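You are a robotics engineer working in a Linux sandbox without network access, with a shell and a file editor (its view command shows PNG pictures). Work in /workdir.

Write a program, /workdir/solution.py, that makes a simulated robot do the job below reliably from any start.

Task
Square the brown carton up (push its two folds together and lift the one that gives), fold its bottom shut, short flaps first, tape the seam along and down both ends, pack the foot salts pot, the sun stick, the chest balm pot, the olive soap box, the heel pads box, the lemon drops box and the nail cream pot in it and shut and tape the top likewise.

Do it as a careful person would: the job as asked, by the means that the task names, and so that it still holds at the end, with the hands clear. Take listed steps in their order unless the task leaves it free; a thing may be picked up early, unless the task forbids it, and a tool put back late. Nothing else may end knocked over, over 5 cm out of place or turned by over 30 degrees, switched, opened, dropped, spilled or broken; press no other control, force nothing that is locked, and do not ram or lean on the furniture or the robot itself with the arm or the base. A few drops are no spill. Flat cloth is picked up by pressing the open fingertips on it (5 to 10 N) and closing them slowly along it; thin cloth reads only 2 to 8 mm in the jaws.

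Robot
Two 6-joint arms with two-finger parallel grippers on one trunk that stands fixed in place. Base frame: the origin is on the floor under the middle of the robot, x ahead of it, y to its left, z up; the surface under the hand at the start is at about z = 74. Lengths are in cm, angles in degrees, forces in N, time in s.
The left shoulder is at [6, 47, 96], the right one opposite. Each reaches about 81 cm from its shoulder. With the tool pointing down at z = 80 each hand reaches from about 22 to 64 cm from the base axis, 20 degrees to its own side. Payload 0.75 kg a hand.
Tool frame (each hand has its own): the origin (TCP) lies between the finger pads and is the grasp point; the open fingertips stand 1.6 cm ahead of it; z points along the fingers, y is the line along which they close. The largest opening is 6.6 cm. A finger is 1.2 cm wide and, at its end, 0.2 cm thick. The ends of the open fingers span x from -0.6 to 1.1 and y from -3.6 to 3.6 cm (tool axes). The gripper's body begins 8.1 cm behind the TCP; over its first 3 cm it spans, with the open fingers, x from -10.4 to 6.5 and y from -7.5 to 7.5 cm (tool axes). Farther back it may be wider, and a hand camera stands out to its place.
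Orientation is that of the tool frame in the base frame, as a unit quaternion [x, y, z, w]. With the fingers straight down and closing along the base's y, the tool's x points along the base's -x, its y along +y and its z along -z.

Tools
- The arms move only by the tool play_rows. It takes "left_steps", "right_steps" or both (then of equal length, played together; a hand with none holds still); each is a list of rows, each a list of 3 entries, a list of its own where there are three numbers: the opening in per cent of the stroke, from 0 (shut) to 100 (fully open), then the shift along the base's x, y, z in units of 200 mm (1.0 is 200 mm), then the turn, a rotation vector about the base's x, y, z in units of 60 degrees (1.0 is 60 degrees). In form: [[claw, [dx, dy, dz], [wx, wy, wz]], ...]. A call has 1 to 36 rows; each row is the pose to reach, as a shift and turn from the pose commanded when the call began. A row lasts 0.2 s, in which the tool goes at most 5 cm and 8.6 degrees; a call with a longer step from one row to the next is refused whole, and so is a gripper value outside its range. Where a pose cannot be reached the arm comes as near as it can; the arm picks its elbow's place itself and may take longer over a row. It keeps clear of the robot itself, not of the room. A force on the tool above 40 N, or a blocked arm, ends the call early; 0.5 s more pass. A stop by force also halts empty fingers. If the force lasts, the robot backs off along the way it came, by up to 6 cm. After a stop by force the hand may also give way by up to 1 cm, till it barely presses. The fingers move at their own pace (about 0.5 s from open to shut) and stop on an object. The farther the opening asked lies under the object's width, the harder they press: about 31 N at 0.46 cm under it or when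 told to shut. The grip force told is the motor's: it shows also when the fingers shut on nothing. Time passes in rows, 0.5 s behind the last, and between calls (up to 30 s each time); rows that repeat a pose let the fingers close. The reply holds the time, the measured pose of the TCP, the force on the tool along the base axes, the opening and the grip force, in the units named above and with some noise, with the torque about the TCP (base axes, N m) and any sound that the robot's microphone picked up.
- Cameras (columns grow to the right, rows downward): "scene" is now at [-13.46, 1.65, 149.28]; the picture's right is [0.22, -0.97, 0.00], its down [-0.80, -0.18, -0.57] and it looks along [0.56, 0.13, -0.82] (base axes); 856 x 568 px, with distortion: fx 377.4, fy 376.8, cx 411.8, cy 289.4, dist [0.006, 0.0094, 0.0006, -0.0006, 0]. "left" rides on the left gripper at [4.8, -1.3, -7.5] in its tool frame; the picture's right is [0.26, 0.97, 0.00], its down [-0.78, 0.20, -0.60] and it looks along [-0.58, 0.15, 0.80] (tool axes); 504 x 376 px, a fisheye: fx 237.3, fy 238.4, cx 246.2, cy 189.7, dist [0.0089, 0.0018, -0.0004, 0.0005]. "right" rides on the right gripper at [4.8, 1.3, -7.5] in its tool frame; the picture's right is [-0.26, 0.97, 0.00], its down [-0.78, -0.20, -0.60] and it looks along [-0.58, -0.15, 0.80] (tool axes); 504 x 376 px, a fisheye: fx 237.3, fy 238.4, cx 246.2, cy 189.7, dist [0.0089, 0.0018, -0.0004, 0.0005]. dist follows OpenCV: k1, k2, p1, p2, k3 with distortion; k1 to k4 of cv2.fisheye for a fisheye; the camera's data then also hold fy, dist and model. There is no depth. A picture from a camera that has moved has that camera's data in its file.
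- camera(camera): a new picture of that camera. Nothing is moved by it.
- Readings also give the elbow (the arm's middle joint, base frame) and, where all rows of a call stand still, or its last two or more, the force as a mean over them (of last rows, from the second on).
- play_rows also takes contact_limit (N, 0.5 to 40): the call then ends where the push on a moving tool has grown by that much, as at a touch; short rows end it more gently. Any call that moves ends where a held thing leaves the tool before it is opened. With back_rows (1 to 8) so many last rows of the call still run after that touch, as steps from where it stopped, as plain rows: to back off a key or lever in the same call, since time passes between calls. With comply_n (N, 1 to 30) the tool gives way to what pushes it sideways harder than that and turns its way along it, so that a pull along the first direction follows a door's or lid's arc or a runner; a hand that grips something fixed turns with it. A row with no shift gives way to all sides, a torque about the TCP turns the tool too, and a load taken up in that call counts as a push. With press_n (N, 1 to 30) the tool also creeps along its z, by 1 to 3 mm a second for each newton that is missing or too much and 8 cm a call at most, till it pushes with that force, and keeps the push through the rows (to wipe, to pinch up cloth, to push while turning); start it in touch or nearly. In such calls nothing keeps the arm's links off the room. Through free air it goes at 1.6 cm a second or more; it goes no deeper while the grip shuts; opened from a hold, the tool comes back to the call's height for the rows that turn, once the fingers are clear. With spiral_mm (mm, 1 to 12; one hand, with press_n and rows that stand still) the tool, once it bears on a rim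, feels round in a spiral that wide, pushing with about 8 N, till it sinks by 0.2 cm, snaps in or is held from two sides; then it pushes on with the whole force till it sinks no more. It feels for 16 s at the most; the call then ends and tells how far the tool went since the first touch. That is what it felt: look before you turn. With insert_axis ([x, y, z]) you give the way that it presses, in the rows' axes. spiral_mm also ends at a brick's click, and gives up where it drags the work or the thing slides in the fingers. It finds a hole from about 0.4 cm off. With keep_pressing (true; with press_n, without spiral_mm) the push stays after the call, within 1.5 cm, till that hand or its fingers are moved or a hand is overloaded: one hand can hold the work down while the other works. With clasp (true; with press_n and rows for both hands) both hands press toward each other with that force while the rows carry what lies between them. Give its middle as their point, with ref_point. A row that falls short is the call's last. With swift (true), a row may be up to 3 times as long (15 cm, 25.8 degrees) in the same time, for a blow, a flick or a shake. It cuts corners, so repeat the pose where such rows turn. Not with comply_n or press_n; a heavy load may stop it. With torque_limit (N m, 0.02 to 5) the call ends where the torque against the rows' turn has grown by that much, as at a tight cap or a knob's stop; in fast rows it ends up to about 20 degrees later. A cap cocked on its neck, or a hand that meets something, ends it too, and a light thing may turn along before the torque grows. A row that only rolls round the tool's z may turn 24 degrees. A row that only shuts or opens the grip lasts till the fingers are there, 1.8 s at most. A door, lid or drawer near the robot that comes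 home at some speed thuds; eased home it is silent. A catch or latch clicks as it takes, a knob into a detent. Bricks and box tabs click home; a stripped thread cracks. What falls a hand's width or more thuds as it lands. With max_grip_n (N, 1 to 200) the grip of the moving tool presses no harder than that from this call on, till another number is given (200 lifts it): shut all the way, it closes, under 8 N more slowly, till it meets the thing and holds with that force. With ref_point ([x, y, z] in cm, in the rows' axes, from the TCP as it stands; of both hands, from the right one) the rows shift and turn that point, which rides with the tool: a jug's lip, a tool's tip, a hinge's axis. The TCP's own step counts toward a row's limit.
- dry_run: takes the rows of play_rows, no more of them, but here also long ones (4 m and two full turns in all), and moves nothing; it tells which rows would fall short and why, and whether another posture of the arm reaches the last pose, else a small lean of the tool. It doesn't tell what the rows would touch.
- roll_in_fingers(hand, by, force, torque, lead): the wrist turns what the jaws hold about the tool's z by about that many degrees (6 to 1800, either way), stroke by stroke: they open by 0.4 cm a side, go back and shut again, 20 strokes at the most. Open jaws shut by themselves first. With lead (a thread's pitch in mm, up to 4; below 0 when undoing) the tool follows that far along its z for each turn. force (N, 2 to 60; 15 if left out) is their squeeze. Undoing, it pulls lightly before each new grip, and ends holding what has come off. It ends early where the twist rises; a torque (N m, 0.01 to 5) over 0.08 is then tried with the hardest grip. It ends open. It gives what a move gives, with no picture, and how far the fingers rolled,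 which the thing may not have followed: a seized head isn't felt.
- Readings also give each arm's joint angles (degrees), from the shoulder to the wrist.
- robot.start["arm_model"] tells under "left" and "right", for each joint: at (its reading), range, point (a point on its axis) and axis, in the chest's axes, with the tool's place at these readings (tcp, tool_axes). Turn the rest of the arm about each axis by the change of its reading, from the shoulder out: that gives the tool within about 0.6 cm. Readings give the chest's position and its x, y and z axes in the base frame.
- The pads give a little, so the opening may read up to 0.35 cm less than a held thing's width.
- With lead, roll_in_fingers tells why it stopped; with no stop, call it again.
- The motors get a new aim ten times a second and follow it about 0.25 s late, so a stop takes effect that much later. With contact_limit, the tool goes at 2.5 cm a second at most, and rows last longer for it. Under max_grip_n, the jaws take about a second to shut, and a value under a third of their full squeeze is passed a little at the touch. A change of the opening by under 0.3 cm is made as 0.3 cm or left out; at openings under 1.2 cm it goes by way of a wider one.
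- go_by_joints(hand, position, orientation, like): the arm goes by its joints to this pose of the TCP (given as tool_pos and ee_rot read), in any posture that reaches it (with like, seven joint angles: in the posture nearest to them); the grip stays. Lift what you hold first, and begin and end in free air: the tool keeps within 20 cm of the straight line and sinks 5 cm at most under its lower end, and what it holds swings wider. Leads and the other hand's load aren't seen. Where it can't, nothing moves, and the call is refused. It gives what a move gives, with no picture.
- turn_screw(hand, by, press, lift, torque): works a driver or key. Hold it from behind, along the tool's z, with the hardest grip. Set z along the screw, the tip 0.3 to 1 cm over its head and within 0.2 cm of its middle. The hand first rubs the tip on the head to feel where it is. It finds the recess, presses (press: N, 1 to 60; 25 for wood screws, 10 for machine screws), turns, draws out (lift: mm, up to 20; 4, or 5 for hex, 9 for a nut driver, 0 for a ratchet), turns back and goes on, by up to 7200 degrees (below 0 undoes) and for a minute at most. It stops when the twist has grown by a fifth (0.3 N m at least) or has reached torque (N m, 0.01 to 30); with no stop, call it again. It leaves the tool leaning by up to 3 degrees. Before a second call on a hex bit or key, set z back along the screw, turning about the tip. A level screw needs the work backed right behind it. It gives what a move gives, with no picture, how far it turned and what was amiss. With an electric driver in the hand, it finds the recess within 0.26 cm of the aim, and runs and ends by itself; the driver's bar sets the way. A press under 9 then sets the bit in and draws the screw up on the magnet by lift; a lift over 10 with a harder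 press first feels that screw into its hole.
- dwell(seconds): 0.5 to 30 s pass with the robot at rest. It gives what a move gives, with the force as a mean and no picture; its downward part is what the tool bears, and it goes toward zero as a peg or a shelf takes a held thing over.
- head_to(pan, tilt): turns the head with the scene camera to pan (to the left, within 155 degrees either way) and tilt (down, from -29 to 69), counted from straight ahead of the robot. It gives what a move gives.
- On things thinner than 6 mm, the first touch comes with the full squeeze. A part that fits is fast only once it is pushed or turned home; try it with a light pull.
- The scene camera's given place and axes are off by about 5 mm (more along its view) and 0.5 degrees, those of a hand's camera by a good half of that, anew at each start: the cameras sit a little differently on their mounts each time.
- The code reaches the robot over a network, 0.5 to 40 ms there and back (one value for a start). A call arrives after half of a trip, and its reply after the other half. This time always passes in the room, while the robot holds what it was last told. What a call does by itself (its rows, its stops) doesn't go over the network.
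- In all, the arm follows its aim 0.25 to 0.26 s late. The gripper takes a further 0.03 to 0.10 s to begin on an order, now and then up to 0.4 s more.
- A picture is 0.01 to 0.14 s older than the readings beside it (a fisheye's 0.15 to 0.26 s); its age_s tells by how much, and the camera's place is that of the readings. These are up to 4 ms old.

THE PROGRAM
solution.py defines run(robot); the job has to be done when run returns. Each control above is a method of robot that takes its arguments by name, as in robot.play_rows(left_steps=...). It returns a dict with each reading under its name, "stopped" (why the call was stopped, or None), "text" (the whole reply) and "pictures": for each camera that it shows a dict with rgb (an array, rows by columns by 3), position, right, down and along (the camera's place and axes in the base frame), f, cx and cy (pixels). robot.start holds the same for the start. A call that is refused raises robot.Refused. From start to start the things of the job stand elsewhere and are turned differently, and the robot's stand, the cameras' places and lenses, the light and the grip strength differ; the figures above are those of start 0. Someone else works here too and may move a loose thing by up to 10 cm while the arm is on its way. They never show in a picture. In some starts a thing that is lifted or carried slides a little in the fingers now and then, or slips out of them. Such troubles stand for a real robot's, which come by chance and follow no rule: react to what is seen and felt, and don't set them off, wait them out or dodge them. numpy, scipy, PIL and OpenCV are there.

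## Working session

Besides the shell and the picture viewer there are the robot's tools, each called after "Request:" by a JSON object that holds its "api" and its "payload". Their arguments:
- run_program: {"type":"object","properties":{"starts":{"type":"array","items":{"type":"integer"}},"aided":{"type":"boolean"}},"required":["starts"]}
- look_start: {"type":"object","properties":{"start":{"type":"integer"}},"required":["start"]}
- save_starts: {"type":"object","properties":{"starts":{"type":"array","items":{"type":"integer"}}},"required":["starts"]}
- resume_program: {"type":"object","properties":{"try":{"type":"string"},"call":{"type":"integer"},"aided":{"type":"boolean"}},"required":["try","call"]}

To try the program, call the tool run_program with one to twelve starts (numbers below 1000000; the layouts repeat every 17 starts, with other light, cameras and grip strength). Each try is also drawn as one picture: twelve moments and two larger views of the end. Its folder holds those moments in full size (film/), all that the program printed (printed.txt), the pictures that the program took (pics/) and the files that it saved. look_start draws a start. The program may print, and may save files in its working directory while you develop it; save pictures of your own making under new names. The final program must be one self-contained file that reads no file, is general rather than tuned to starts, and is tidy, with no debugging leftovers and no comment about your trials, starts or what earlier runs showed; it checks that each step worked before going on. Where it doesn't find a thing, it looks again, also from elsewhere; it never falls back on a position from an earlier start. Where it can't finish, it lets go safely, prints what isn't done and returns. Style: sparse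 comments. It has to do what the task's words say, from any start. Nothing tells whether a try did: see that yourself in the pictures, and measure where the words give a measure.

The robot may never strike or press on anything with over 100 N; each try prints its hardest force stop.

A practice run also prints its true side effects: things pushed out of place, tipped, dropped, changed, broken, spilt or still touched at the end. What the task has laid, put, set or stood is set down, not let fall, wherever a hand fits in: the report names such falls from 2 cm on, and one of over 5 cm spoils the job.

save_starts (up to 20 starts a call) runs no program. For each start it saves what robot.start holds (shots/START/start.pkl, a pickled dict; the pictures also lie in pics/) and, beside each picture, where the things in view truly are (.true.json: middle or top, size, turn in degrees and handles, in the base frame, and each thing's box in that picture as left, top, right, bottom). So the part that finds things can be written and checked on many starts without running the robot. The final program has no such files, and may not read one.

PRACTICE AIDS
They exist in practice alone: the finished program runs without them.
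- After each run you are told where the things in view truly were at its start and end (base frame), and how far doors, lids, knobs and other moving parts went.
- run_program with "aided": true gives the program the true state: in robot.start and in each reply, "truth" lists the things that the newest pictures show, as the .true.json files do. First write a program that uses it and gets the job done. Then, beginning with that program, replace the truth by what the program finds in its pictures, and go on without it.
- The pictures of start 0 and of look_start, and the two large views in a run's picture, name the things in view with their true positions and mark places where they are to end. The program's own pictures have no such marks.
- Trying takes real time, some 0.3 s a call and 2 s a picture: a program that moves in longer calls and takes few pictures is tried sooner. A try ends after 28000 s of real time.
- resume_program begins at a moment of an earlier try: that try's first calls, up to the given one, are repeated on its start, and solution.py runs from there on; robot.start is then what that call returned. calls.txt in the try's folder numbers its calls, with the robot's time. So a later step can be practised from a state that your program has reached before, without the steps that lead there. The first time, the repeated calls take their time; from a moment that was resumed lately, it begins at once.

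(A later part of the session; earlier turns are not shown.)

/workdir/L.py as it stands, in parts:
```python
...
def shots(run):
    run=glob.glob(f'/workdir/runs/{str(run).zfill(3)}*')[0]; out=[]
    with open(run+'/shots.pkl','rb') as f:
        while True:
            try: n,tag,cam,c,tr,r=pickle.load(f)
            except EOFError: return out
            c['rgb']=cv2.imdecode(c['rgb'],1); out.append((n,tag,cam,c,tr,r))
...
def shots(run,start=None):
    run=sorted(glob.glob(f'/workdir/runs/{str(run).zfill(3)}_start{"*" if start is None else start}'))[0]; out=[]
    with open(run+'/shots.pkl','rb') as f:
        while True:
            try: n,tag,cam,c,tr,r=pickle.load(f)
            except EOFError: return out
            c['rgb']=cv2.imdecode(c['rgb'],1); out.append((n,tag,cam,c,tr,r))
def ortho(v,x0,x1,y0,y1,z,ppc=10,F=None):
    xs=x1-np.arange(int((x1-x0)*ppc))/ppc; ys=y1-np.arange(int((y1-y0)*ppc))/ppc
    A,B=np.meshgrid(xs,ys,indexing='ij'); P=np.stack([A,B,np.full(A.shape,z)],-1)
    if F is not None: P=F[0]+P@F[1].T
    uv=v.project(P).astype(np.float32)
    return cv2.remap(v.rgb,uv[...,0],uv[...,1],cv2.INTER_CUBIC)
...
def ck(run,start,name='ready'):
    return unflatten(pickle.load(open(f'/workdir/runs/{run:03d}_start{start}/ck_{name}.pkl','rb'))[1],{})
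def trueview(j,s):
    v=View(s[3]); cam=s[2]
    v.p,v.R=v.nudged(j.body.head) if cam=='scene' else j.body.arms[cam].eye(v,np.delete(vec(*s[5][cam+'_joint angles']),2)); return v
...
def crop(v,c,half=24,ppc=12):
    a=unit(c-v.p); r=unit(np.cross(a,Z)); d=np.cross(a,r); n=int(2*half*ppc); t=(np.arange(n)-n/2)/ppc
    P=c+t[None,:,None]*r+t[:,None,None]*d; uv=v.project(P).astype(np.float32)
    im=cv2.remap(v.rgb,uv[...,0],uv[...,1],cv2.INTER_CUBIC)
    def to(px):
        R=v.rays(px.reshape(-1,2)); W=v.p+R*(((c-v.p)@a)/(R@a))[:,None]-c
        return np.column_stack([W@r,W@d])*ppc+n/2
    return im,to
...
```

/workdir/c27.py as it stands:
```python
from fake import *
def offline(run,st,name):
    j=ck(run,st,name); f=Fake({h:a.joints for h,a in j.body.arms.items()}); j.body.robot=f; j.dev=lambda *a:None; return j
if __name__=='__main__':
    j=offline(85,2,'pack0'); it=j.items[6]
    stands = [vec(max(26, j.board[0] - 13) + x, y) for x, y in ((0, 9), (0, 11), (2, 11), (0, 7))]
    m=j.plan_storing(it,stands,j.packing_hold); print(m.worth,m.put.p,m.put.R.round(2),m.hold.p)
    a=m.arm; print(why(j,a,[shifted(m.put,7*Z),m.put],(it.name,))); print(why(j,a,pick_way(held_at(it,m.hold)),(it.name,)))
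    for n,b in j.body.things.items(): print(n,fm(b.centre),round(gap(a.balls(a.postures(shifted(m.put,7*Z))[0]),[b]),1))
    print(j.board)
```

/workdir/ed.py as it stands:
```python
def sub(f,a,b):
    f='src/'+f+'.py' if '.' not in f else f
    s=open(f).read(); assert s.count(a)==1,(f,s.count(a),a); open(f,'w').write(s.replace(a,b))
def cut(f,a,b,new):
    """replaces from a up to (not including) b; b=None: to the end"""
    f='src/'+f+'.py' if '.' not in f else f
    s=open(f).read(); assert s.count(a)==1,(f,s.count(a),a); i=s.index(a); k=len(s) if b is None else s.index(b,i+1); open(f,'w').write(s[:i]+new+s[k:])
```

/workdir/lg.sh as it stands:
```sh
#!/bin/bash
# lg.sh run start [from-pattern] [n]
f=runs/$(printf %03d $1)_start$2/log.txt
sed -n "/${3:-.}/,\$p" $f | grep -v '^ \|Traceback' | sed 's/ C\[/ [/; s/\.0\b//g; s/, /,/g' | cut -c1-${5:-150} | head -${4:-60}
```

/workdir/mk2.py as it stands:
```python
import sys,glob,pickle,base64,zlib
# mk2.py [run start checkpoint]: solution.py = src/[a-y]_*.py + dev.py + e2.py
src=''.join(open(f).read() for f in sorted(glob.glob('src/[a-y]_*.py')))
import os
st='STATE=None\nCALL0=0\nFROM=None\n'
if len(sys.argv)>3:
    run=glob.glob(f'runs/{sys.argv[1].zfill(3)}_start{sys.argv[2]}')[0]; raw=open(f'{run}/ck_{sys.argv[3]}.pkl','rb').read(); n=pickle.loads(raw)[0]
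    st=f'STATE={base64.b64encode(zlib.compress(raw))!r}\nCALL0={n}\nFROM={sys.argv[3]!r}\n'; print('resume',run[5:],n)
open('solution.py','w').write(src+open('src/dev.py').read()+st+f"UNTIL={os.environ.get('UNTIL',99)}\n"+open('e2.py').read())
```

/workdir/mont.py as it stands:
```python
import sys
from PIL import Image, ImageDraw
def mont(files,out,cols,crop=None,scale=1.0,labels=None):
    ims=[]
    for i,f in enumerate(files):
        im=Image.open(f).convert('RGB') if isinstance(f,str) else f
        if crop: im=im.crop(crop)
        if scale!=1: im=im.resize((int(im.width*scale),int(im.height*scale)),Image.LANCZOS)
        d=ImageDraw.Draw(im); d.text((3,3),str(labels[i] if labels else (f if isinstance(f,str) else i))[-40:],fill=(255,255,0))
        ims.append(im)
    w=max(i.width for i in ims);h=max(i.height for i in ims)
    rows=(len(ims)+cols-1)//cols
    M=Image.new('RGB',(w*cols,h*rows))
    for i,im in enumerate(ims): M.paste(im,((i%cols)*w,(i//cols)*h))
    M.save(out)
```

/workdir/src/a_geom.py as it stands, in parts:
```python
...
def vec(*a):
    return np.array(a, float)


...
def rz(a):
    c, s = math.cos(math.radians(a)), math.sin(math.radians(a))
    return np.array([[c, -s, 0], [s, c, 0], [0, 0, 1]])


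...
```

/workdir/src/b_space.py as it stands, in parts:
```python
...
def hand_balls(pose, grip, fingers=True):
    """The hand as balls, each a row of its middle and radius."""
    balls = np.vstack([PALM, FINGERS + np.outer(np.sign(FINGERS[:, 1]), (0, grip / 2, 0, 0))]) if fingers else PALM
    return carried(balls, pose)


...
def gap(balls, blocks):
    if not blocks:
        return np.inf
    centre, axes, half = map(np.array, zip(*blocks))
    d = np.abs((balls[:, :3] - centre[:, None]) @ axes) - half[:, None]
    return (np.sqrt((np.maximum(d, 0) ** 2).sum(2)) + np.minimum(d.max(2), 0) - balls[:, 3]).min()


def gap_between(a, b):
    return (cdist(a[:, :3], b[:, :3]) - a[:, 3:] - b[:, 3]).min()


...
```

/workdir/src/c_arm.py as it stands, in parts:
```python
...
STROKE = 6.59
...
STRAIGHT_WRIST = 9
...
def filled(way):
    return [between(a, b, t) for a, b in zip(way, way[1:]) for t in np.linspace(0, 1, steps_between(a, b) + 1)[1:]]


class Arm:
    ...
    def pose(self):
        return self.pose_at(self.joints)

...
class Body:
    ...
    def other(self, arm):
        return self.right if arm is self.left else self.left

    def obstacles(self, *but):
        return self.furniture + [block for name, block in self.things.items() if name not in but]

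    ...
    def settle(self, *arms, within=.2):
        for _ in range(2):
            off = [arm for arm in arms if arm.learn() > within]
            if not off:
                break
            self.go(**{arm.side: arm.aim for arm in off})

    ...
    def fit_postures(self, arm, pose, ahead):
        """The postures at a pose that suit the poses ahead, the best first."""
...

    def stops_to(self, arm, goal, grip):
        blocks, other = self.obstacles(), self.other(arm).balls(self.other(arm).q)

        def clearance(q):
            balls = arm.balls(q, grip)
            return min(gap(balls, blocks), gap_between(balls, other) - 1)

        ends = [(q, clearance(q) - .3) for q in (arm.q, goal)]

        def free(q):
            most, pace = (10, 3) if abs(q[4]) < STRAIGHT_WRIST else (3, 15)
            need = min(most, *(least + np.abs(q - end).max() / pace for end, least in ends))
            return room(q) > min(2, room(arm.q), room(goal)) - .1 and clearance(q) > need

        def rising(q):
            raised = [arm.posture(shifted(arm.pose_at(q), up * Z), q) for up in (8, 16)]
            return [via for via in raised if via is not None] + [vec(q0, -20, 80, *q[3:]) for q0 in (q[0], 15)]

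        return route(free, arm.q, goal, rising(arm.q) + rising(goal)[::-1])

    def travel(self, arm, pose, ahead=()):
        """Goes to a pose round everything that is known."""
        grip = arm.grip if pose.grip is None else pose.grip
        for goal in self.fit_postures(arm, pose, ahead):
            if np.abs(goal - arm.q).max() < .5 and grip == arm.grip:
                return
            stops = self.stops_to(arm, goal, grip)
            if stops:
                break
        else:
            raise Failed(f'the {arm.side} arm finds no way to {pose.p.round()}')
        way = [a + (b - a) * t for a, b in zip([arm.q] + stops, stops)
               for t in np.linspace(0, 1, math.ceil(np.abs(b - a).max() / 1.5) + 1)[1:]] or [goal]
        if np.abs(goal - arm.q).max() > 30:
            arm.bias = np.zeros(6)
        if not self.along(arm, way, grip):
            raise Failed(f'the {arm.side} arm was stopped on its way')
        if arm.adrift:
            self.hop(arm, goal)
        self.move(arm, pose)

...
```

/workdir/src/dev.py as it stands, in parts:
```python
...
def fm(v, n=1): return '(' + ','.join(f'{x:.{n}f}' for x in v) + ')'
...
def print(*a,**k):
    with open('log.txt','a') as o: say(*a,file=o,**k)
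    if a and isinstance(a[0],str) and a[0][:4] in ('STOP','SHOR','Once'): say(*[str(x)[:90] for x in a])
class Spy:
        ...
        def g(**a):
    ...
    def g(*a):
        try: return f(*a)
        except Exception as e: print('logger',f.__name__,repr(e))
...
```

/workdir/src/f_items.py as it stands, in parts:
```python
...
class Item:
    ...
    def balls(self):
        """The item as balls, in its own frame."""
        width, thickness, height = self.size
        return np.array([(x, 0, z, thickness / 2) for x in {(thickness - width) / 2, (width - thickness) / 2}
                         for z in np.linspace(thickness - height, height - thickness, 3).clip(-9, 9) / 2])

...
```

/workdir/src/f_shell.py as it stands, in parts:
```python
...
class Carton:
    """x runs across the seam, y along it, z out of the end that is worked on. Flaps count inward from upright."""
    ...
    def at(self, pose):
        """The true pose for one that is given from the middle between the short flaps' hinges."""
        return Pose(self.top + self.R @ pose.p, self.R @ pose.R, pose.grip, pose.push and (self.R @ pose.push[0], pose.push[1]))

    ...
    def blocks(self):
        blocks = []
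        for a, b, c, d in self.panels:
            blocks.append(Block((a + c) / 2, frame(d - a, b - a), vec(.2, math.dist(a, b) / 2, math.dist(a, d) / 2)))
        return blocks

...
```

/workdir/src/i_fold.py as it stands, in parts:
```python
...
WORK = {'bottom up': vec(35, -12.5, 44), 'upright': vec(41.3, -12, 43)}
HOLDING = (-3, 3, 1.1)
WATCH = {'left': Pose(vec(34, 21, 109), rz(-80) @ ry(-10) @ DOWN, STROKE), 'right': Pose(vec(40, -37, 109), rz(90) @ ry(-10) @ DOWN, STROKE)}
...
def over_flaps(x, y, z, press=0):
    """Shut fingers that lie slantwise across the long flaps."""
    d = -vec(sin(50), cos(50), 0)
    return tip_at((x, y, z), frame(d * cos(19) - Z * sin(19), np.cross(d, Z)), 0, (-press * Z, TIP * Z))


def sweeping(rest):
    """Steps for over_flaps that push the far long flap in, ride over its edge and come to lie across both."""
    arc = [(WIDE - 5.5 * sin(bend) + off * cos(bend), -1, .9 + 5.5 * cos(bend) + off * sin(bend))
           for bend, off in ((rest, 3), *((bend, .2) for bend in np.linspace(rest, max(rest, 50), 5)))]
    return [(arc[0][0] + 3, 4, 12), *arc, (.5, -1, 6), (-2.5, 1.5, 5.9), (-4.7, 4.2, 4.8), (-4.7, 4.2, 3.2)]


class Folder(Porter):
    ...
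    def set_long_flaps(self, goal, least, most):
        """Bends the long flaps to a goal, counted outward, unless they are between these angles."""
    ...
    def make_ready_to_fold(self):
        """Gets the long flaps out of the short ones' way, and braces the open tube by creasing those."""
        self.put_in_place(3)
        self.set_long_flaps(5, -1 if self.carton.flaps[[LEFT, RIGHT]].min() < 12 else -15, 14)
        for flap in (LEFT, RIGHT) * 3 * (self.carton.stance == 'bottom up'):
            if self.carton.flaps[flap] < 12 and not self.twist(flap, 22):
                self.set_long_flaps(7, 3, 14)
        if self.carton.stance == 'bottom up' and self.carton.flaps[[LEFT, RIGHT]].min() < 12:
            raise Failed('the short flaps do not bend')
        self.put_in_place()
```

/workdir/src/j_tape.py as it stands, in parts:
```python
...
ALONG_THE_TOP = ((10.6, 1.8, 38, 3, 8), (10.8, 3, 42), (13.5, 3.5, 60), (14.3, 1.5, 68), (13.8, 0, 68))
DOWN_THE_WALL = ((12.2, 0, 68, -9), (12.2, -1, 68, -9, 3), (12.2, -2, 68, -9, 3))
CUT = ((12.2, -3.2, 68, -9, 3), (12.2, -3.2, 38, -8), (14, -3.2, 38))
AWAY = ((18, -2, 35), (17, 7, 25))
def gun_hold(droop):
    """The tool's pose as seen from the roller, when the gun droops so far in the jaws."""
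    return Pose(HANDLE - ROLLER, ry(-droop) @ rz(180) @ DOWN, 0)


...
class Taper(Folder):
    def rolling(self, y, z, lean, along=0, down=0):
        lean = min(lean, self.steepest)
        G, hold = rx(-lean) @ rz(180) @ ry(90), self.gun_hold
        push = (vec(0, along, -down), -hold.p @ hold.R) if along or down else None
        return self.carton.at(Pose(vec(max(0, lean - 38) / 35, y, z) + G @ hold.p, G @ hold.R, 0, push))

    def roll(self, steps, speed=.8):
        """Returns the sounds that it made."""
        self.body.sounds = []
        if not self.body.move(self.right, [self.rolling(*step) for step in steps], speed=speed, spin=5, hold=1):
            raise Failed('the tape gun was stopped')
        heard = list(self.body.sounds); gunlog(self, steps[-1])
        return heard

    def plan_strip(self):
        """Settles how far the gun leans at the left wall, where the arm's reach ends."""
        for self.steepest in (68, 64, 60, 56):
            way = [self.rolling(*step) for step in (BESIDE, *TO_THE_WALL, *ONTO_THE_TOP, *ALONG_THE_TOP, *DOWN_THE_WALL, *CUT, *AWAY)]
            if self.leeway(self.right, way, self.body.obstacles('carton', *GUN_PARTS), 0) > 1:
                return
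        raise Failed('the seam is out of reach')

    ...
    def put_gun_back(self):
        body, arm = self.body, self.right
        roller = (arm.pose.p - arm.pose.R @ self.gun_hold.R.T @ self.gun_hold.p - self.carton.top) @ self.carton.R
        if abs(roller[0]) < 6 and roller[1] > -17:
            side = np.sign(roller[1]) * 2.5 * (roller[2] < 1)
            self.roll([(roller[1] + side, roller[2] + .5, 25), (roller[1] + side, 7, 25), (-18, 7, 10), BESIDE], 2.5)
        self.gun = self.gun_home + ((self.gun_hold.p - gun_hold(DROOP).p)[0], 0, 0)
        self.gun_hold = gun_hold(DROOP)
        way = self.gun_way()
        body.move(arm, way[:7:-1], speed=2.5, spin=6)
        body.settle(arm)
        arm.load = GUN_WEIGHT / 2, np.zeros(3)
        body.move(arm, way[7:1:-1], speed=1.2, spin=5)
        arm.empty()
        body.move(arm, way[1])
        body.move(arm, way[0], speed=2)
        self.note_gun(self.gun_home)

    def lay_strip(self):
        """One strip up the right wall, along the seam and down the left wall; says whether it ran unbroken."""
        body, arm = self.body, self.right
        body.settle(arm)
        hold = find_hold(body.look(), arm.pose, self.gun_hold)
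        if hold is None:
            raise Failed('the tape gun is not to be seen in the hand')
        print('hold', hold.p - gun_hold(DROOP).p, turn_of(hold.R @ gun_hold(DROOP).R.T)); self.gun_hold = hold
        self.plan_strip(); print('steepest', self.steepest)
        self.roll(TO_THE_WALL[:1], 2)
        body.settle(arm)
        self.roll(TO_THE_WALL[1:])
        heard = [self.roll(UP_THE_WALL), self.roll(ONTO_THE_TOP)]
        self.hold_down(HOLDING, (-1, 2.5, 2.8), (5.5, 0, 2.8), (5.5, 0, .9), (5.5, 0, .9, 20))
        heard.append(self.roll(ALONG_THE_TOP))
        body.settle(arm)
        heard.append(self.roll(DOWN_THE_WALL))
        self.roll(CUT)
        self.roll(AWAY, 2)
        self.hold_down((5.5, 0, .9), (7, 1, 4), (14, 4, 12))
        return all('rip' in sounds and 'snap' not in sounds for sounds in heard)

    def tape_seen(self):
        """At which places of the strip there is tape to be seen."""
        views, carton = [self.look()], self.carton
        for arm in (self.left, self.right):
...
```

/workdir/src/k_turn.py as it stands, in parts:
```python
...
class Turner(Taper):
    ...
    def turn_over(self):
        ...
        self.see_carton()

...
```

View /workdir/v/a.png

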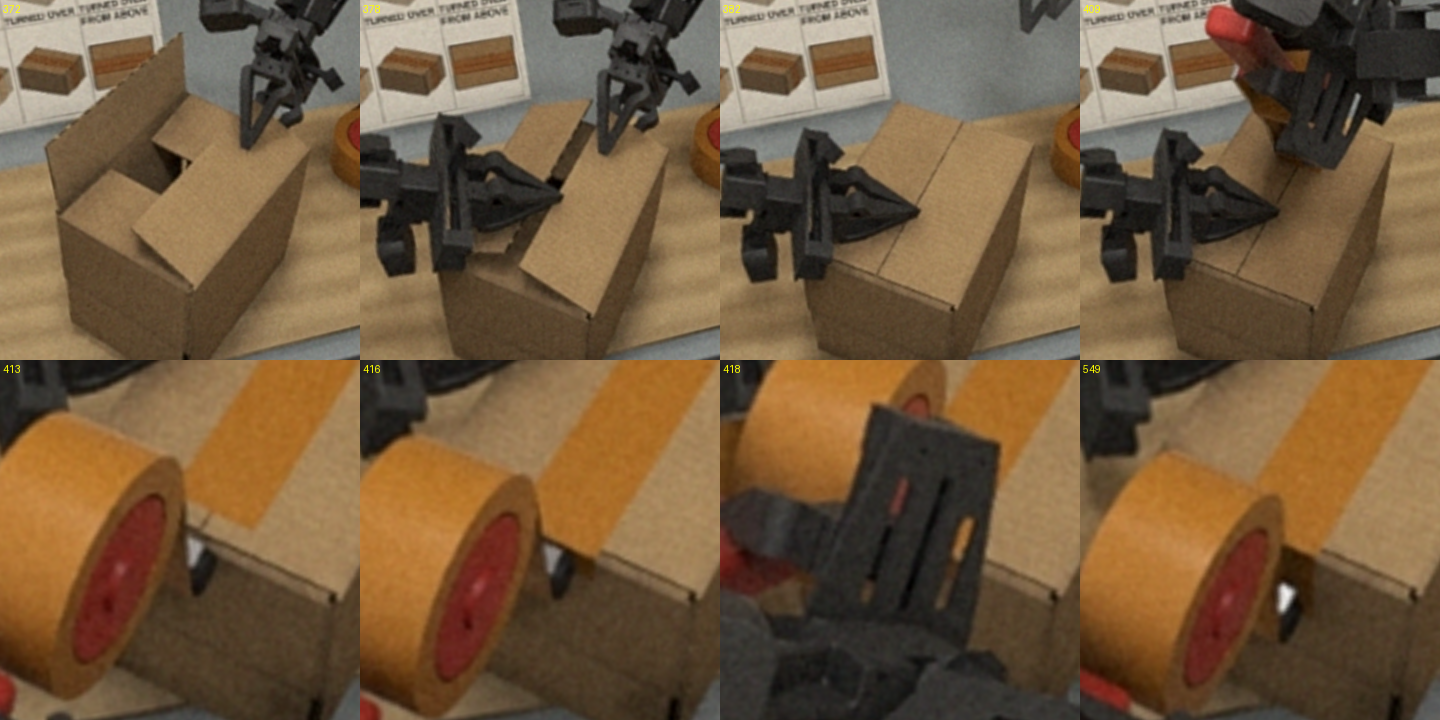

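```bash
cd /workdir && cat > c42.py <<'E'
from c27 import *
j=offline(99,0,'s5'); j.see_carton=lambda *a:None; j.turn_over(); b=j.body; print(j.carton.numbers)
for a in (j.left,j.right):
    o=b.other(a); B=a.balls(a.q); print(a.side,fm(a.q,0),fm(a.pose.p),{n:round(gap(B,[k]),1) for n,k in b.things.items() if gap(B,[k])<5},[round(gap(B,[k]),1) for k in b.furniture],gap_between(B,o.balls(o.q)))
    for q in b.fit_postures(a,WATCH[a.side],()):
        B=a.balls(q); print('  goal',fm(q,0),gap(B,b.obstacles()),gap_between(B,o.balls(o.q)),b.stops_to(a,q,STROKE))
E
OMP_NUM_THREADS=1 python c42.py
```

```text
[ 39.  -2. -10.   0.   0.   0.   0.   0.]
left (53,-7,138,-45,-2,43) (30.8,14.3,94.8) {'carton': np.float64(4.8)} [np.float64(18.3), np.float64(19.2), np.float64(12.0), np.float64(12.2), np.float64(53.5), np.float64(8.5), np.float64(77.1)] 33.778109619002144
  goal (40,-1,86,5,89,-39) 10.407557885154656 38.35002356984235 None
right (17,41,65,47,95,64) (47.5,-18.6,95.4) {'carton': np.float64(4.8)} [np.float64(17.5), np.float64(18.4), np.float64(27.2), np.float64(66.2), np.float64(17.3), np.float64(74.4), np.float64(20.6)] 33.778109619002144
  goal (11,-2,88,8,94,-81) 14.459388670378527 45.789785834096655 [array([ 11.26,  -2.18,  88.04,   8.2 ,  94.06, -81.19])]
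  goal (11,-2,88,-172,-92,99) 14.459388670378527 45.789785834096655 [array([  11.26,   -2.18,   88.04, -171.8 ,  -91.52,   98.81])]
```

```bash
cd /workdir && python - <<'E'
from ed import *
sub('c_arm',"    def stops_to(self, arm, goal, grip):","    def stops_to(self, arm, goal, grip, wary):")
sub('c_arm',"most, pace = (10, 3) if abs(q[4]) < STRAIGHT_WRIST else (3, 15)","most, pace = (10, 3) if wary and abs(q[4]) < STRAIGHT_WRIST else (3, 15 if wary else 40)")
sub('c_arm',"        for goal in self.fit_postures(arm, pose, ahead):\n","        for wary, goal in itertools.product((True, False), self.fit_postures(arm, pose, ahead)):\n")
sub('c_arm',"self.stops_to(arm, goal, grip)","self.stops_to(arm, goal, grip, wary)")
sub('i_fold',"(-2.5, 1.5, 5.9), (-4.7, 4.2, 4.8), (-4.7, 4.2, 3.2)]","(-1.5, 2, 6), (-3, 3.8, 5.7), (-4.4, 4.4, 4.6), (-4.4, 4.4, 3.2)]")
sub('i_fold',"HOLDING = (-3, 3, 1.1)","HOLDING = (-2.8, 3.3, 1.1)")
sub('i_fold',"self.set_long_flaps(5, -1 if","self.set_long_flaps(4, -1.7 if")
sub('j_tape',"max(0, lean - 38) / 35","max(0, lean - 38) / 75")
cut('j_tape','DOWN_THE_WALL =','AWAY =','''DOWN_THE_WALL = ((12.2, 0, 68, -9), (12.2, -2, 68, -9, 5))
CUT, TAIL = ((12.2, 0, 68, -9), (12.2, 0, 38, -8), (14, 0, 38)), 2.8
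''')
sub('j_tape',"*DOWN_THE_WALL, *CUT, *AWAY)]","*DOWN_THE_WALL, *AWAY)]")
sub('j_tape',"""        body.settle(arm)
        heard.append(self.roll(DOWN_THE_WALL))
        self.roll(CUT)
""","""        heard.append(self.roll(DOWN_THE_WALL))
        for down in range(7, 16, 2):
            if self.roller()[2] > -TAIL:
                heard[-1] += self.roll([(12.2, -2.5, 68, -9, down)])
        depth = min(self.roller()[2], -TAIL)
        for more in (0, 8):
            if 'snap' in self.roll([(y, depth, lean - more * (lean < 45), *push) for y, _, lean, *push in CUT]):
                break
""")
sub('j_tape',"""        roller = (arm.pose.p - arm.pose.R @ self.gun_hold.R.T @ self.gun_hold.p - self.carton.top) @ self.carton.R
""","""        roller = self.roller()
""")
sub('j_tape',"    def roll(self, steps","""    def roller(self):
        \"\"\"Where the roller is on the carton.\"\"\"
        tool, hold = self.right.pose, self.gun_hold
        return (tool.p - tool.R @ hold.R.T @ hold.p - self.carton.top) @ self.carton.R

    def roll(self, steps""")
E
cat > c42.py <<'E'
from c27 import *
c=Carton('bottom up',0,0,0,0,(50,88,60,95)); B=c.blocks()
for W in ([(.5,-1,6),(-2.5,1.5,5.9),(-4.7,4.2,4.8),(-4.7,4.2,3.2),(-3,3,1.1)],sweeping(0)[-5:]+[HOLDING]):
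    print(fm([gap(hand_balls(p,0,False),[B[0],B[4],B[5]]) for p in filled([c.at(over_flaps(*s)) for s in W])]))
j=offline(99,0,'s5'); j.see_carton=lambda *a:None; j.turn_over(); j.body.travel(j.left,WATCH['left'])
E
OMP_NUM_THREADS=1 python c42.py; python mk2.py 99 0 c353
```

```text
(1.1,-0.0,-0.3,0.6,-0.1,-1.1)
(1.6,0.9,0.8,0.7,0.2,-0.9)
resume 099_start0 353
```

Request:
{"api": "resume_program", "payload": {"try": "099_start0", "call": 353, "aided": true}}

```text
start 0: the program ran to its end; ended at 2291 s after 1139 calls; force stops 0; side effects: none; picture: runs/100_start0/film.png
truly, at the start (base frame, cm): brown carton middle [42.1, 3.8, 75.1], turned -90.0 degrees; foot salts pot middle [58.0, 31.0, 78.6], turned 7.0 degrees; brown carton inside top [37.6, 3.8, 82.7], turned -90.0 degrees; sun stick middle [66.0, -32.1, 75.7], turned -95.0 degrees; chest balm pot middle [47.1, 28.7, 77.0], turned 162.0 degrees; olive soap box middle [39.6, 19.2, 78.6], turned -70.0 degrees; heel pads box middle [57.5, -9.6, 78.4], turned -106.0 degrees; lemon drops box middle [42.0, -31.5, 77.9], turned 17.0 degrees; nail cream pot middle [34.1, 29.8, 77.4], turned 127.0 degrees; brown carton back bottom flap middle [33.2, -11.2, 76.0], turned to 0.0 degrees (shut 90.0, open 0.0); brown carton back wall middle [42.1, -11.2, 76.0], turned to 178.0 degrees (shut 90.0, open 0.0); packing board middle [42.1, -3.7, 74.4], turned -90.0 degrees; brown carton front bottom flap middle [33.2, 3.8, 75.1], turned to 0.0 degrees (shut 90.0, open 0.0); brown carton left bottom flap middle [33.6, 7.3, 75.7], turned to 0.0 degrees (shut 90.0, open 0.0); brown carton back top flap middle [50.9, -11.2, 76.0], turned to 0.0 degrees (shut 90.0, open 0.0); brown carton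 left wall middle [42.1, 7.3, 75.7], turned to 2.0 degrees (shut 90.0, open 0.0)
truly, at the end (base frame, cm): brown carton middle [46.9, -7.5, 80.1], turned -46.0 degrees; red tape gun middle [42.4, -43.0, 77.8], turned -2.0 degrees; brown carton back top flap middle [38.6, -15.6, 85.2], turned to 90.3 degrees (shut 90.0, open 0.0); brown carton back wall middle [35.9, -18.2, 80.1], turned to 90.0 degrees (shut 90.0, open 0.0); brown carton front top flap middle [44.1, -10.2, 85.2], turned to 90.3 degrees (shut 90.0, open 0.0); brown carton left top flap middle [36.2, -7.6, 84.8], turned to 90.0 degrees (shut 90.0, open 0.0)
truly, parts that move: brown carton back bottom flap turns from 90 (shut) to 0 (open) degrees: 0 at the start, -19.9 to 90.3 on the way, 90.1 at the end; brown carton back wall turns from 90 (shut) to 0 (open) degrees: 178 at the start, 45 to 178 on the way, 90 at the end; brown carton front bottom flap turns from 90 (shut) to 0 (open) degrees: 0 at the start, -26.2 to 90.3 on the way, 90 at the end; brown carton left bottom flap turns from 90 (shut) to 0 (open) degrees: 0 at the start, 0 to 111.6 on the way, 89.8 at the end; brown carton back top flap turns from 90 (shut) to 0 (open) degrees: 0 at the start, -102.5 to 90.3 on the way, 90.3 at the end; brown carton left wall turns from 90 (shut) to 0 (open) degrees: 2 at the start, 2 to 96.2 on the way, 90 at the end; brown carton right bottom flap turns from 90 (shut) to 0 (open) degrees: -0 at the start, -0 to 112 on the way, 89.7 at the end; brown carton right wall turns from 90 (shut) to 0 (open) degrees: 2 at the start, 2 to 135 on the way, 90 at the end
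STOP 965 stopped in row 3 (right hand): the held thing left the tool; the commanded pose is now the
Once more: the sun stick slipped.
stage 9 call 1492 cpu 58
```

```bash
cd /workdir && ./lg.sh 100 0 . 140 135 | grep -v 'pinch\|begun\| in l\|(-14.5\|(-12.5\|ready\|^hold\|steepest\|(-18,\|^gun' | sed 's/ box([^)]*)//; s/ bb=90 fb=90 lb=90//'
```

```text
== folding and taping its bottom
362 arc l(0.7,-0.1,0.4)o6.5 r(-0.7,1.3,0.3)o6.6 a=88 fb=-10 ft=-5 lb=112 rb=112 [29.3,-17.3,87.5] y-46 t90
364 roll l(1,0.2,0.1)o4 r(-1.7,1.9,0)o4.1 a=89 bb=-6 fb=53 lb=99 rb=98 [29.5,-17.3,87.5] y-52 t90
366 left out l(0.1,-0.2,-0.2)o6.6 r(-0.8,1,0)o4.1 a=90 bb=-6 fb=58 ft=2 lb=88 rb=101 [30,-17.8,88.1] y-52 t90
372 seen (36.8,-13.1,37.1,-0.1,-6.1,90.4,68,94.3) 59 | a=90 bb=-6 fb=58 ft=2 lb=88 rb=101 [30.1,-17.9,88.1] y-52 t90
377 across l(0.8,0.1,1.5)o0 r(-1.3,1.2,0)o4.1 a=90 bb=63 fb=60 lb=88 rb=99 [28.9,-18.8,87.8] y-45 t90
379 right out l(0.3,-0.2,1.3)o0 r(-0.1,0,-0.3)o6.6 a=90 bb=61 fb=59 lb=88 rb=88 [28.9,-19.2,87.5] y-43 t90
381 down l(-0.3,-0.2,-0.3)o0 r(-0.2,0,-0.2)o6.6 a=90 rb=90 [29.4,-19.7,87.5] y-45 t90
385 seen (35.5,-14.2,45.1,-0.1,90,90,90,90) 80 | a=90 rb=90 [29.4,-19.7,87.5] y-45 t90
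gapes -0.5738612672300374
404 (-11.8,-3,15,9) read(0.2,-9.8,-3.4) true(0.5,-12.6,-3.6) lean18 side0 droop37 rip
408 (-3,1.8,30,3,8) read(0.2,-2,1.5) true(0.4,-3.9,1.7) lean33 side1 droop36 rip rip
412 (13.8,0,68) read(0.7,14.3,0.8) true(1,13.4,0.9) lean66 side1 droop36 rip rip rip rip
414 (12.2,-2,68,-9,5) read(1,12.9,-0.5) true(0.8,12.5,-0.5) lean68 side1 droop35 rip
416 (12.2,-2.5,68,-9,7) read(0.9,13.1,-0.9) true(0.9,12.5,-0.6) lean69 side2 droop35
418 (12.2,-2.5,68,-9,9) read(0.9,13.3,-1.2) true(0.6,12.5,-0.6) lean70 side1 droop34
420 (12.2,-2.5,68,-9,11) read(0.8,13.5,-1.8) true(0.9,12.4,-0.5) lean71 side2 droop35
422 (12.2,-2.5,68,-9,13) read(0.6,13.9,-2.6) true(1,12.6,-0.7) lean73 side2 droop36
424 (12.2,-2.5,68,-9,15) read(0.1,12.1,-6.8) true(0.6,12.7,-7.7) lean55 side-3 droop36
426 (14,np.float64(-6.828313511662969),38) read(0.3,14.3,-6.3) true(0.2,15.4,-6.8) lean33 side-1 droop35 bb=90 fb=90 lb=9
428 (14,np.float64(-6.828313511662969),30) read(0.2,14.2,-6.5) true(0.7,15,-6.7) lean26 side1 droop37
430 (17,7,25) read(0.4,17.1,7.2) true(1.1,17.3,7) lean22 side2 droop38
445 seen (35.5,-14.2,45.4,-0.6,90,90,90,90) 101 | a=90 rb=90 [29.5,-19.7,87.5] y-44 t90
[True] [1 1 1 1 1 1 1 1 1 1 1 1 0]
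461 seen (35.5,-14.2,45.7,-0.1,90,90,90,90) 70 | a=90 rb=90 [29.5,-19.7,87.5] y-44 t90
gapes -1.2439871341092874
481 (-11.8,-3,15,9) read(0.1,-9.9,-3.5) true(0.3,-12.7,-3.8) lean18 side-0 droop37 rip
485 (-3,1.8,30,3,8) read(-0.4,-2.4,1.2) true(0.1,-5,1.8) lean36 side0 droop37 rip rip
489 (13.8,0,68) read(0.1,13.6,0.2) true(0.6,12.9,0.2) lean67 side0 droop38 rip rip rip rip
491 (12.2,-2,68,-9,5) read(0.3,13.1,-0.6) true(0.7,12.4,-0.4) lean70 side2 droop37 rip
493 (12.2,-2.5,68,-9,7) read(0.3,13.3,-1) true(0.7,12.5,-0.6) lean71 side2 droop37
495 (12.2,-2.5,68,-9,9) read(0.2,13.4,-1.4) true(0.6,12.6,-0.6) lean72 side2 droop37
497 (12.2,-2.5,68,-9,11) read(0.1,13.8,-2.2) true(0.7,12.5,-0.7) lean73 side3 droop37
499 (12.2,-2.5,68,-9,13) read(-0,14.1,-2.9) true(0.7,12.6,-0.6) lean74 side3 droop38
501 (14,np.float64(-2.8547260381357518),38) read(0.4,13.2,-0.5) true(0.6,12.5,0) lean44 side1 droop36
503 (14,np.float64(-2.8547260381357518),30) read(0.7,13,-0.6) true(0.4,12.5,0.2) lean36 side-0 droop35
505 (17,7,25) read(-0.3,16.9,6.6) true(-0.1,16.9,7) lean25 side-2 droop36
520 seen (35.7,-14.3,45.9,-0.1,90,90,90,90) 99 | a=90 rb=90 [29.8,-19.8,87.5] y-44 t90
[True,True] [1 1 1 1 1 1 1 1 1 1 1 1 0]
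536 seen (35.8,-14.3,46.5,-0.5,90,90,90,90) 71 | a=90 rb=90 [29.8,-19.8,87.5] y-44 t90
gapes -1.4806247782696838
561 (-11.8,-3,15,9) read(-0.2,-9.9,-3.7) true(-0.3,-12.8,-3.9) lean18 side-1 droop36 rip
565 (-3,1.8,30,3,8) read(-0.3,-2.5,1.3) true(0.1,-5.2,1.8) lean37 side0 droop37 rip rip
569 (13.8,0,68) read(0,13.6,-0.1) true(0.8,12.7,-0.2) lean68 side1 droop38 bb=90 bt=1 fb=90  rip rip rip rip
571 (12.2,-2,68,-9,5) read(0.3,13.3,-0.6) true(0.6,12.6,-0.6) lean69 side2 droop37 bb=90 bt=1 fb=90  rip
573 (12.2,-2.5,68,-9,7) read(0.2,13.5,-1) true(0.6,12.6,-0.8) lean71 side2 droop37 bb=90 bt=1 fb=90 
575 (12.2,-2.5,68,-9,9) read(0.1,13.6,-1.5) true(0.6,12.6,-0.7) lean72 side2 droop37 bb=90 bt=1 fb=90 
577 (12.2,-2.5,68,-9,11) read(0,14,-2.2) true(0.7,12.6,-0.7) lean73 side3 droop37 bb=90 bt=1 fb=90 
579 (12.2,-2.5,68,-9,13) read(-0,14.3,-3) true(0.8,12.6,-0.8) lean74 side3 droop37 bb=90 bt=1 fb=90 
581 (14,np.float64(-3.0195586570699504),38) read(0.3,13.5,-0.7) true(0.4,12.6,-0) lean45 side-0 droop35 bb=90 bt=2 fb=90 
583 (14,np.float64(-3.0195586570699504),30) read(0.4,13.4,-0.7) true(0.3,12.5,0.1) lean37 side0 droop35 bb=90 bt=3 fb=90 
585 (17,7,25) read(-0.3,17,6.6) true(0,16.9,6.8) lean24 side-2 droop36 bb=90 bt=3 fb=90 
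600 seen (35.9,-14.2,47,-0.1,90,90,90,90) 101 | a=90 rb=90 [30.2,-19.9,87.5] y-43 t90
[True,True,True] [1 1 1 1 1 1 1 1 1 1 1 1 0]
616 seen (36,-14.2,47.1,0.1,90,90,90,90) 71 | a=90 rb=90 [30.2,-19.9,87.5] y-43 t90
gapes -2.0085855025442765
638 (-11.8,-3,15,9) read(-0.1,-9.9,-3.3) true(0.3,-12.7,-3.5) lean19 side0 droop37 rip
642 (-3,1.8,30,3,8) read(-0.2,-2.2,1.5) true(0.1,-4.5,1.8) lean34 side-0 droop37 rip rip
646 (13.8,0,68) read(0.3,13.7,0.8) true(1,12.7,1) lean68 side-0 droop37 bb=90 bt=1 fb=90  rip rip rip rip
648 (12.2,-2,68,-9,5) read(0.4,12.9,-0.4) true(0.4,12.5,-0.5) lean68 side0 droop35 bb=90 bt=1 fb=90  rip
650 (12.2,-2.5,68,-9,7) read(0.4,13.1,-0.8) true(0.5,12.4,-0.5) lean70 side0 droop35 bb=90 bt=1 fb=90 
652 (12.2,-2.5,68,-9,9) read(-0.1,12.4,-4.2) true(0.2,12.7,-5) lean60 side-2 droop36 bb=90 bt=1 fb=90  rip
654 (14,np.float64(-4.224781948146884),38) read(-0.1,13.8,-3.6) true(-0.2,14.9,-4.3) lean33 side-2 droop35 bb=90 bt=1 fb=
656 (17,7,25) read(-0.1,16.6,7.3) true(0.6,17,7) lean22 side0 droop37 bb=90 bt=1 fb=90 
671 seen (36,-14.2,47.7,-0.6,90,90,90,90) 99 | a=90 rb=90 [30.3,-19.9,87.5] y-42 t90
[True,True,True,True] [1 1 1 1 1 1 1 1 1 1 1 1 1]
== turning it over
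688 clasp l(-0.3,-0.5,0.4)o6.6 r(0.2,0,-0.1)o6.6 a=90 lb=90 lt=0 rb=90 rt=-0 [30.6,-20.6,87.6] y-40 t90
691 rolled l(0.9,0.1,0.2)o6.6 r(0,0.1,0.4)o6.6 a=90 ft=-0 lb=90 lt=0 rb=90 rt=-0 [46.3,-7.4,83.1] y-94 t84
693 down l(0.7,0.3,0.2)o6.6 r(-0.1,0.2,0.5)o6.6 a=90 bt=1 lb=90 lt=0 rb=90 rt=-0 [46.3,-7.2,80.1] y-94 t90
695 free l(0,0,-0.2)o6.6 r(-0.2,0.1,-0.2)o6.5 a=90 bt=1 ft=-0 lt=0 rb=90 rt=-0 [46.2,-7.2,80.1] y-93 t90
704 seen (39.1,-6.6,-2.8,0,-1,-0.4,2.1,0.6) 118 | a=90 bt=1 fb=90 ft=-0 lb=90 lt=0 rb=90 rt=-0 [46.2,-7.2,80.1] y-93 t90
== packing the goods
712 carried l(0.1,-0,-0.2)o6.6 r(-0.1,-0.2,-0.1)o0.2 a=90 bb=90 bt=0 ft=-0 lt=0 rt=-0 [45.9,-7.1,80.2] y-47 t88
720 seen (41.1,-12.1,42.5,0,-0.7,1.2,-0.6,0.4) 122 | a=90 bt=1 ft=-0 lt=0 rt=-0 [46.1,-7,80.1] y-47 t90
730 bent l(0.3,-0.1,0.8)o0 r(0.3,0.3,0.4)o0 a=90 bb=90 bt=-102 fb=90 ft=-95 rt=-0 [45.4,-6.8,80.1] y-44 t90
738 seen (40.7,-12.2,45.5,0,-46.4,0.6,-49.5,0.5) 123 | a=90 bt=-52 ft=-49 lt=0 rt=-0 [45.4,-6.8,80.1] y-44 t90
744 ches True 1.81 (45.8,38.3,77) seen (-0,-0,0) tilt0 true (-0.6,0.5,0) tilt0
751 hold ches 1.49 o4.7 (-0.1,0,0) tilt1 true (1,-0.1,-0) tilt1
764 ches True 1.33 (29.5,8.8,76.8) seen (-0.3,-0,-0.2) tilt0 true (-0.8,0.5,0) tilt0
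771 hold ches 1.19 o4.7 (-0.2,0.1,0) tilt0 true (-0.5,0,0.3) tilt1
772 carton (40.7,-12.3,45.8,0,-46.5,0.9,-49.1,0.7) 49 [40.1,-12.3,75.7] -44
781 ches True 0.64 (36.8,-14.9,77.7) seen (-0.6,0.3,-0.1) tilt0 true (-0.6,0.4,-0.4) tilt0
788 nail True 1.45 (29.6,38.4,77.5) seen (-0.1,0.1,0.1) tilt0 true (-0.7,0.7,0) tilt0
794 hold nail 1.25 o3.8 (-0.3,0,0.4) tilt1 true (0.9,-0,0.2) tilt1
807 nail True 1.70 (29.8,8.7,77.2) seen (-0.1,-0.3,-0.2) tilt0 true (-0.9,0.3,0) tilt0
814 hold nail 1.16 o3.8 (-0.4,-0,0) tilt1 true (0.6,0.2,-0.6) tilt1
815 carton (40.7,-12.2,45.9,0,-46.2,0.4,-50.6,0.1) 58 [40.1,-12.3,75.7] -44
822 nail True 1.15 (44,-9.2,77.9) seen (-0.2,0.2,-0.3) tilt0 true (-1,0.9,-0.4) tilt0
828 lemo True 2.14 (36.5,-55.1,77.2) seen (0.3,-0.1,0.2) tilt0 true (-0.7,0.8,0) tilt0
836 hold lemo 1.03 o4.4 (-0.3,0,-0.2) tilt1 true (-0.4,-0.8,0) tilt1
837 carton (40.9,-12.3,45.7,0,-46,0.6,-51.2,-0.1) 55 [40.1,-12.3,75.7] -44
846 lemo True 1.10 (42.9,-19.5,78.4) seen (-0.1,-0.1,-0.3) tilt0 true (-0.7,0.6,-0.1) tilt0
851 heel True 0.87 (45.5,-55.5,77.7) seen (-0.2,-0.3,0.2) tilt0 true (-1.2,0.7,0) tilt0
858 hold heel 0.24 o2.7 (0,0,0) tilt1 true (-0.6,0.2,0.1) tilt1
859 carton (40.7,-12.3,46,0,-46.3,0.8,-49.4,0) 52 [40.1,-12.3,75.7] -44
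867 heel False 0.03 (32.3,-9.8,79.1) seen (-0.1,0.5,-0.1) tilt0 true (-0.7,0.5,-0.1) tilt0
875 foot True 1.20 (54.1,38.4,78.6) seen (0.3,-0.2,-0) tilt0 true (-0.3,0.4,-0.1) tilt0
881 hold foot 0.70 o4.3 (0,-0,-0) tilt1 true (1,-0,-0) tilt1
894 foot True 1.48 (29.8,8.9,78.4) seen (0.1,-0.2,-0.3) tilt0 true (-0.8,0.4,-0.1) tilt0
901 hold foot 1.06 o4.3 (0.2,-0.1,-0.3) tilt1 true (1,-0.3,-0.6) tilt2
902 carton (40.8,-12.2,45.6,0,-45.1,1.3,-50.8,0.2) 56 [40.1,-12.3,75.7] -44
911 foot True 0.61 (48.8,-14.7,79.5) seen (0.4,-0.3,0.1) tilt0 true (-0.8,0.8,-0) tilt0
918 oliv True 1.11 (37.9,38.4,78.5) seen (0.1,-0.1,-0.1) tilt0 true (-0.6,0.5,-0.1) tilt0
925 hold oliv 0.73 o3 (-0.1,-0,-0.3) tilt1 true (0.9,-0,-0.2) tilt1
938 oliv True 0.96 (29.8,8.9,78.5) seen (0,-0.2,-0.1) tilt0 true (-0.7,0.5,-0.1) tilt0
945 hold oliv 0.70 o3 (0.2,0.1,-0) tilt1 true (-0.2,0.8,-0.2) tilt1
946 carton (40.6,-12.3,45.7,0,-46,0.7,-49.7,0) 45 [40.1,-12.3,75.7] -44
```

View /workdir/runs/100_start0/film.png

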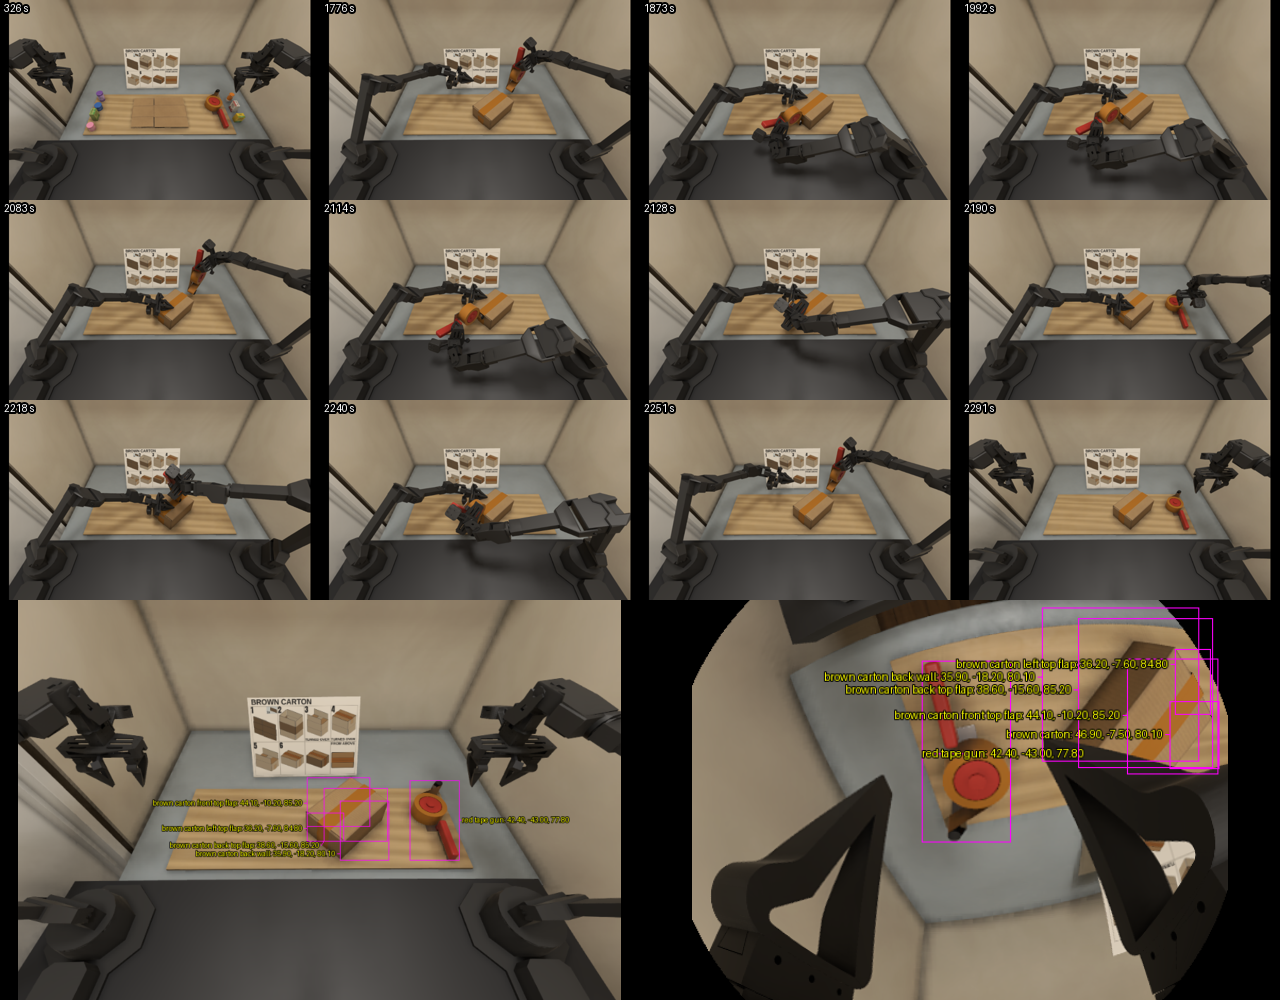

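```bash
cd /workdir && ./lg.sh 100 0 'taping its top' 90 120 | grep '(13.8\|(12.2\|^\[' | sed 's/ box(.*//' | awk '{print $1,$2,$3,$4,$5}' | head -30 | paste - - ; python - <<'E'
from L import *
j=ck(100,0,'s9'); S=shots(100,0); ims=[]
s=[s for s in S if s[2]=='right' and 386<s[0]<398][-1]; v=trueview(j,s); g=vec(43.9,-42.8,-2.2)
im=ortho(v,4,19,-9,6,80.3,28,(vec(*g[:2],0),rz(g[2]))); 
for k in range(0,15,2): cv2.line(im,(0,k*28),(8,k*28),(255,255,0)); cv2.putText(im,str(19-k),(10,k*28+5),0,.4,(255,255,0)); cv2.line(im,(k*28,0),(k*28,8),(255,255,0)); cv2.putText(im,str(6-k),(k*28-5,20),0,.4,(255,255,0))
ims.append(Image.fromarray(im))
s=[s for s in S if s[2]=='scene' and s[0]<=400][-1]; ims.append(Image.fromarray(crop(trueview(j,s),vec(48.5,-26.5,94),7,30)[0]))
s=[s for s in S if s[2]=='scene' and s[0]<=422][-1]; ims.append(Image.fromarray(crop(trueview(j,s),vec(27,-6,92),7,30)[0]))
mont(ims,'v/a.png',3)
E
```

```text
1158 (13.8,0,68) read(0.8,14.2,0.9) true(1,13.8,0.6) lean66	1160 (12.2,-2,68,-9,5) read(0.9,12.9,-0.3) true(1,12.5,-0.6) lean68
1162 (12.2,-2.5,68,-9,7) read(0.9,13.1,-0.7) true(0.8,12.5,-0.6) lean70	1164 (12.2,-2.5,68,-9,9) read(0.9,13.3,-1.2) true(0.9,12.6,-0.7) lean71
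1166 (12.2,-2.5,68,-9,11) read(0.8,13.5,-1.7) true(1,12.6,-0.6) lean72	1168 (12.2,-2.5,68,-9,13) read(0.7,14,-2.6) true(1,12.5,-0.7) lean73
1170 (12.2,-2.5,68,-9,15) read(-0.1,11.5,-7) true(0.7,12.8,-8.6) lean53	[False] [1 1 1 1
1234 (13.8,0,68) read(0.8,14.2,1.1) true(1,13.7,0.8) lean66	1236 (12.2,-2,68,-9,5) read(0.9,12.8,-0.2) true(0.9,12.5,-0.5) lean68
1238 (12.2,-2.5,68,-9,7) read(1,12.9,-0.6) true(1.1,12.5,-0.5) lean70	1240 (12.2,-2.5,68,-9,9) read(0.9,13.1,-1) true(0.9,12.4,-0.5) lean71
1242 (12.2,-2.5,68,-9,11) read(0.8,13.4,-1.6) true(1,12.4,-0.5) lean71	1244 (12.2,-2.5,68,-9,13) read(0.3,12,-6.1) true(1.1,12.7,-7.3) lean55
[False,False] [1 1 1 1	1310 (13.8,0,68) read(-0.1,13.8,0.6) true(0.7,13.2,0.7) lean68
1312 (12.2,-2,68,-9,5) read(0.1,12.9,-0.6) true(0.5,12.5,-0.5) lean70	1314 (12.2,-2.5,68,-9,7) read(0.2,13.1,-1) true(0.3,12.5,-0.6) lean71
1316 (12.2,-2.5,68,-9,9) read(0.2,13.2,-1.3) true(0.4,12.5,-0.6) lean72	1318 (12.2,-2.5,68,-9,11) read(-0.5,11.6,-6) true(1,12.7,-7.6) lean55
[False,False,False] [1 1 1 1	1384 (13.8,0,68) read(0.2,14,0.8) true(0.6,13.5,0.6) lean67
1386 (12.2,-2,68,-9,5) read(0.4,12.9,-0.4) true(0.5,12.5,-0.5) lean69	1388 (12.2,-2.5,68,-9,7) read(0.3,13.2,-1) true(0.4,12.6,-0.7) lean71
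```

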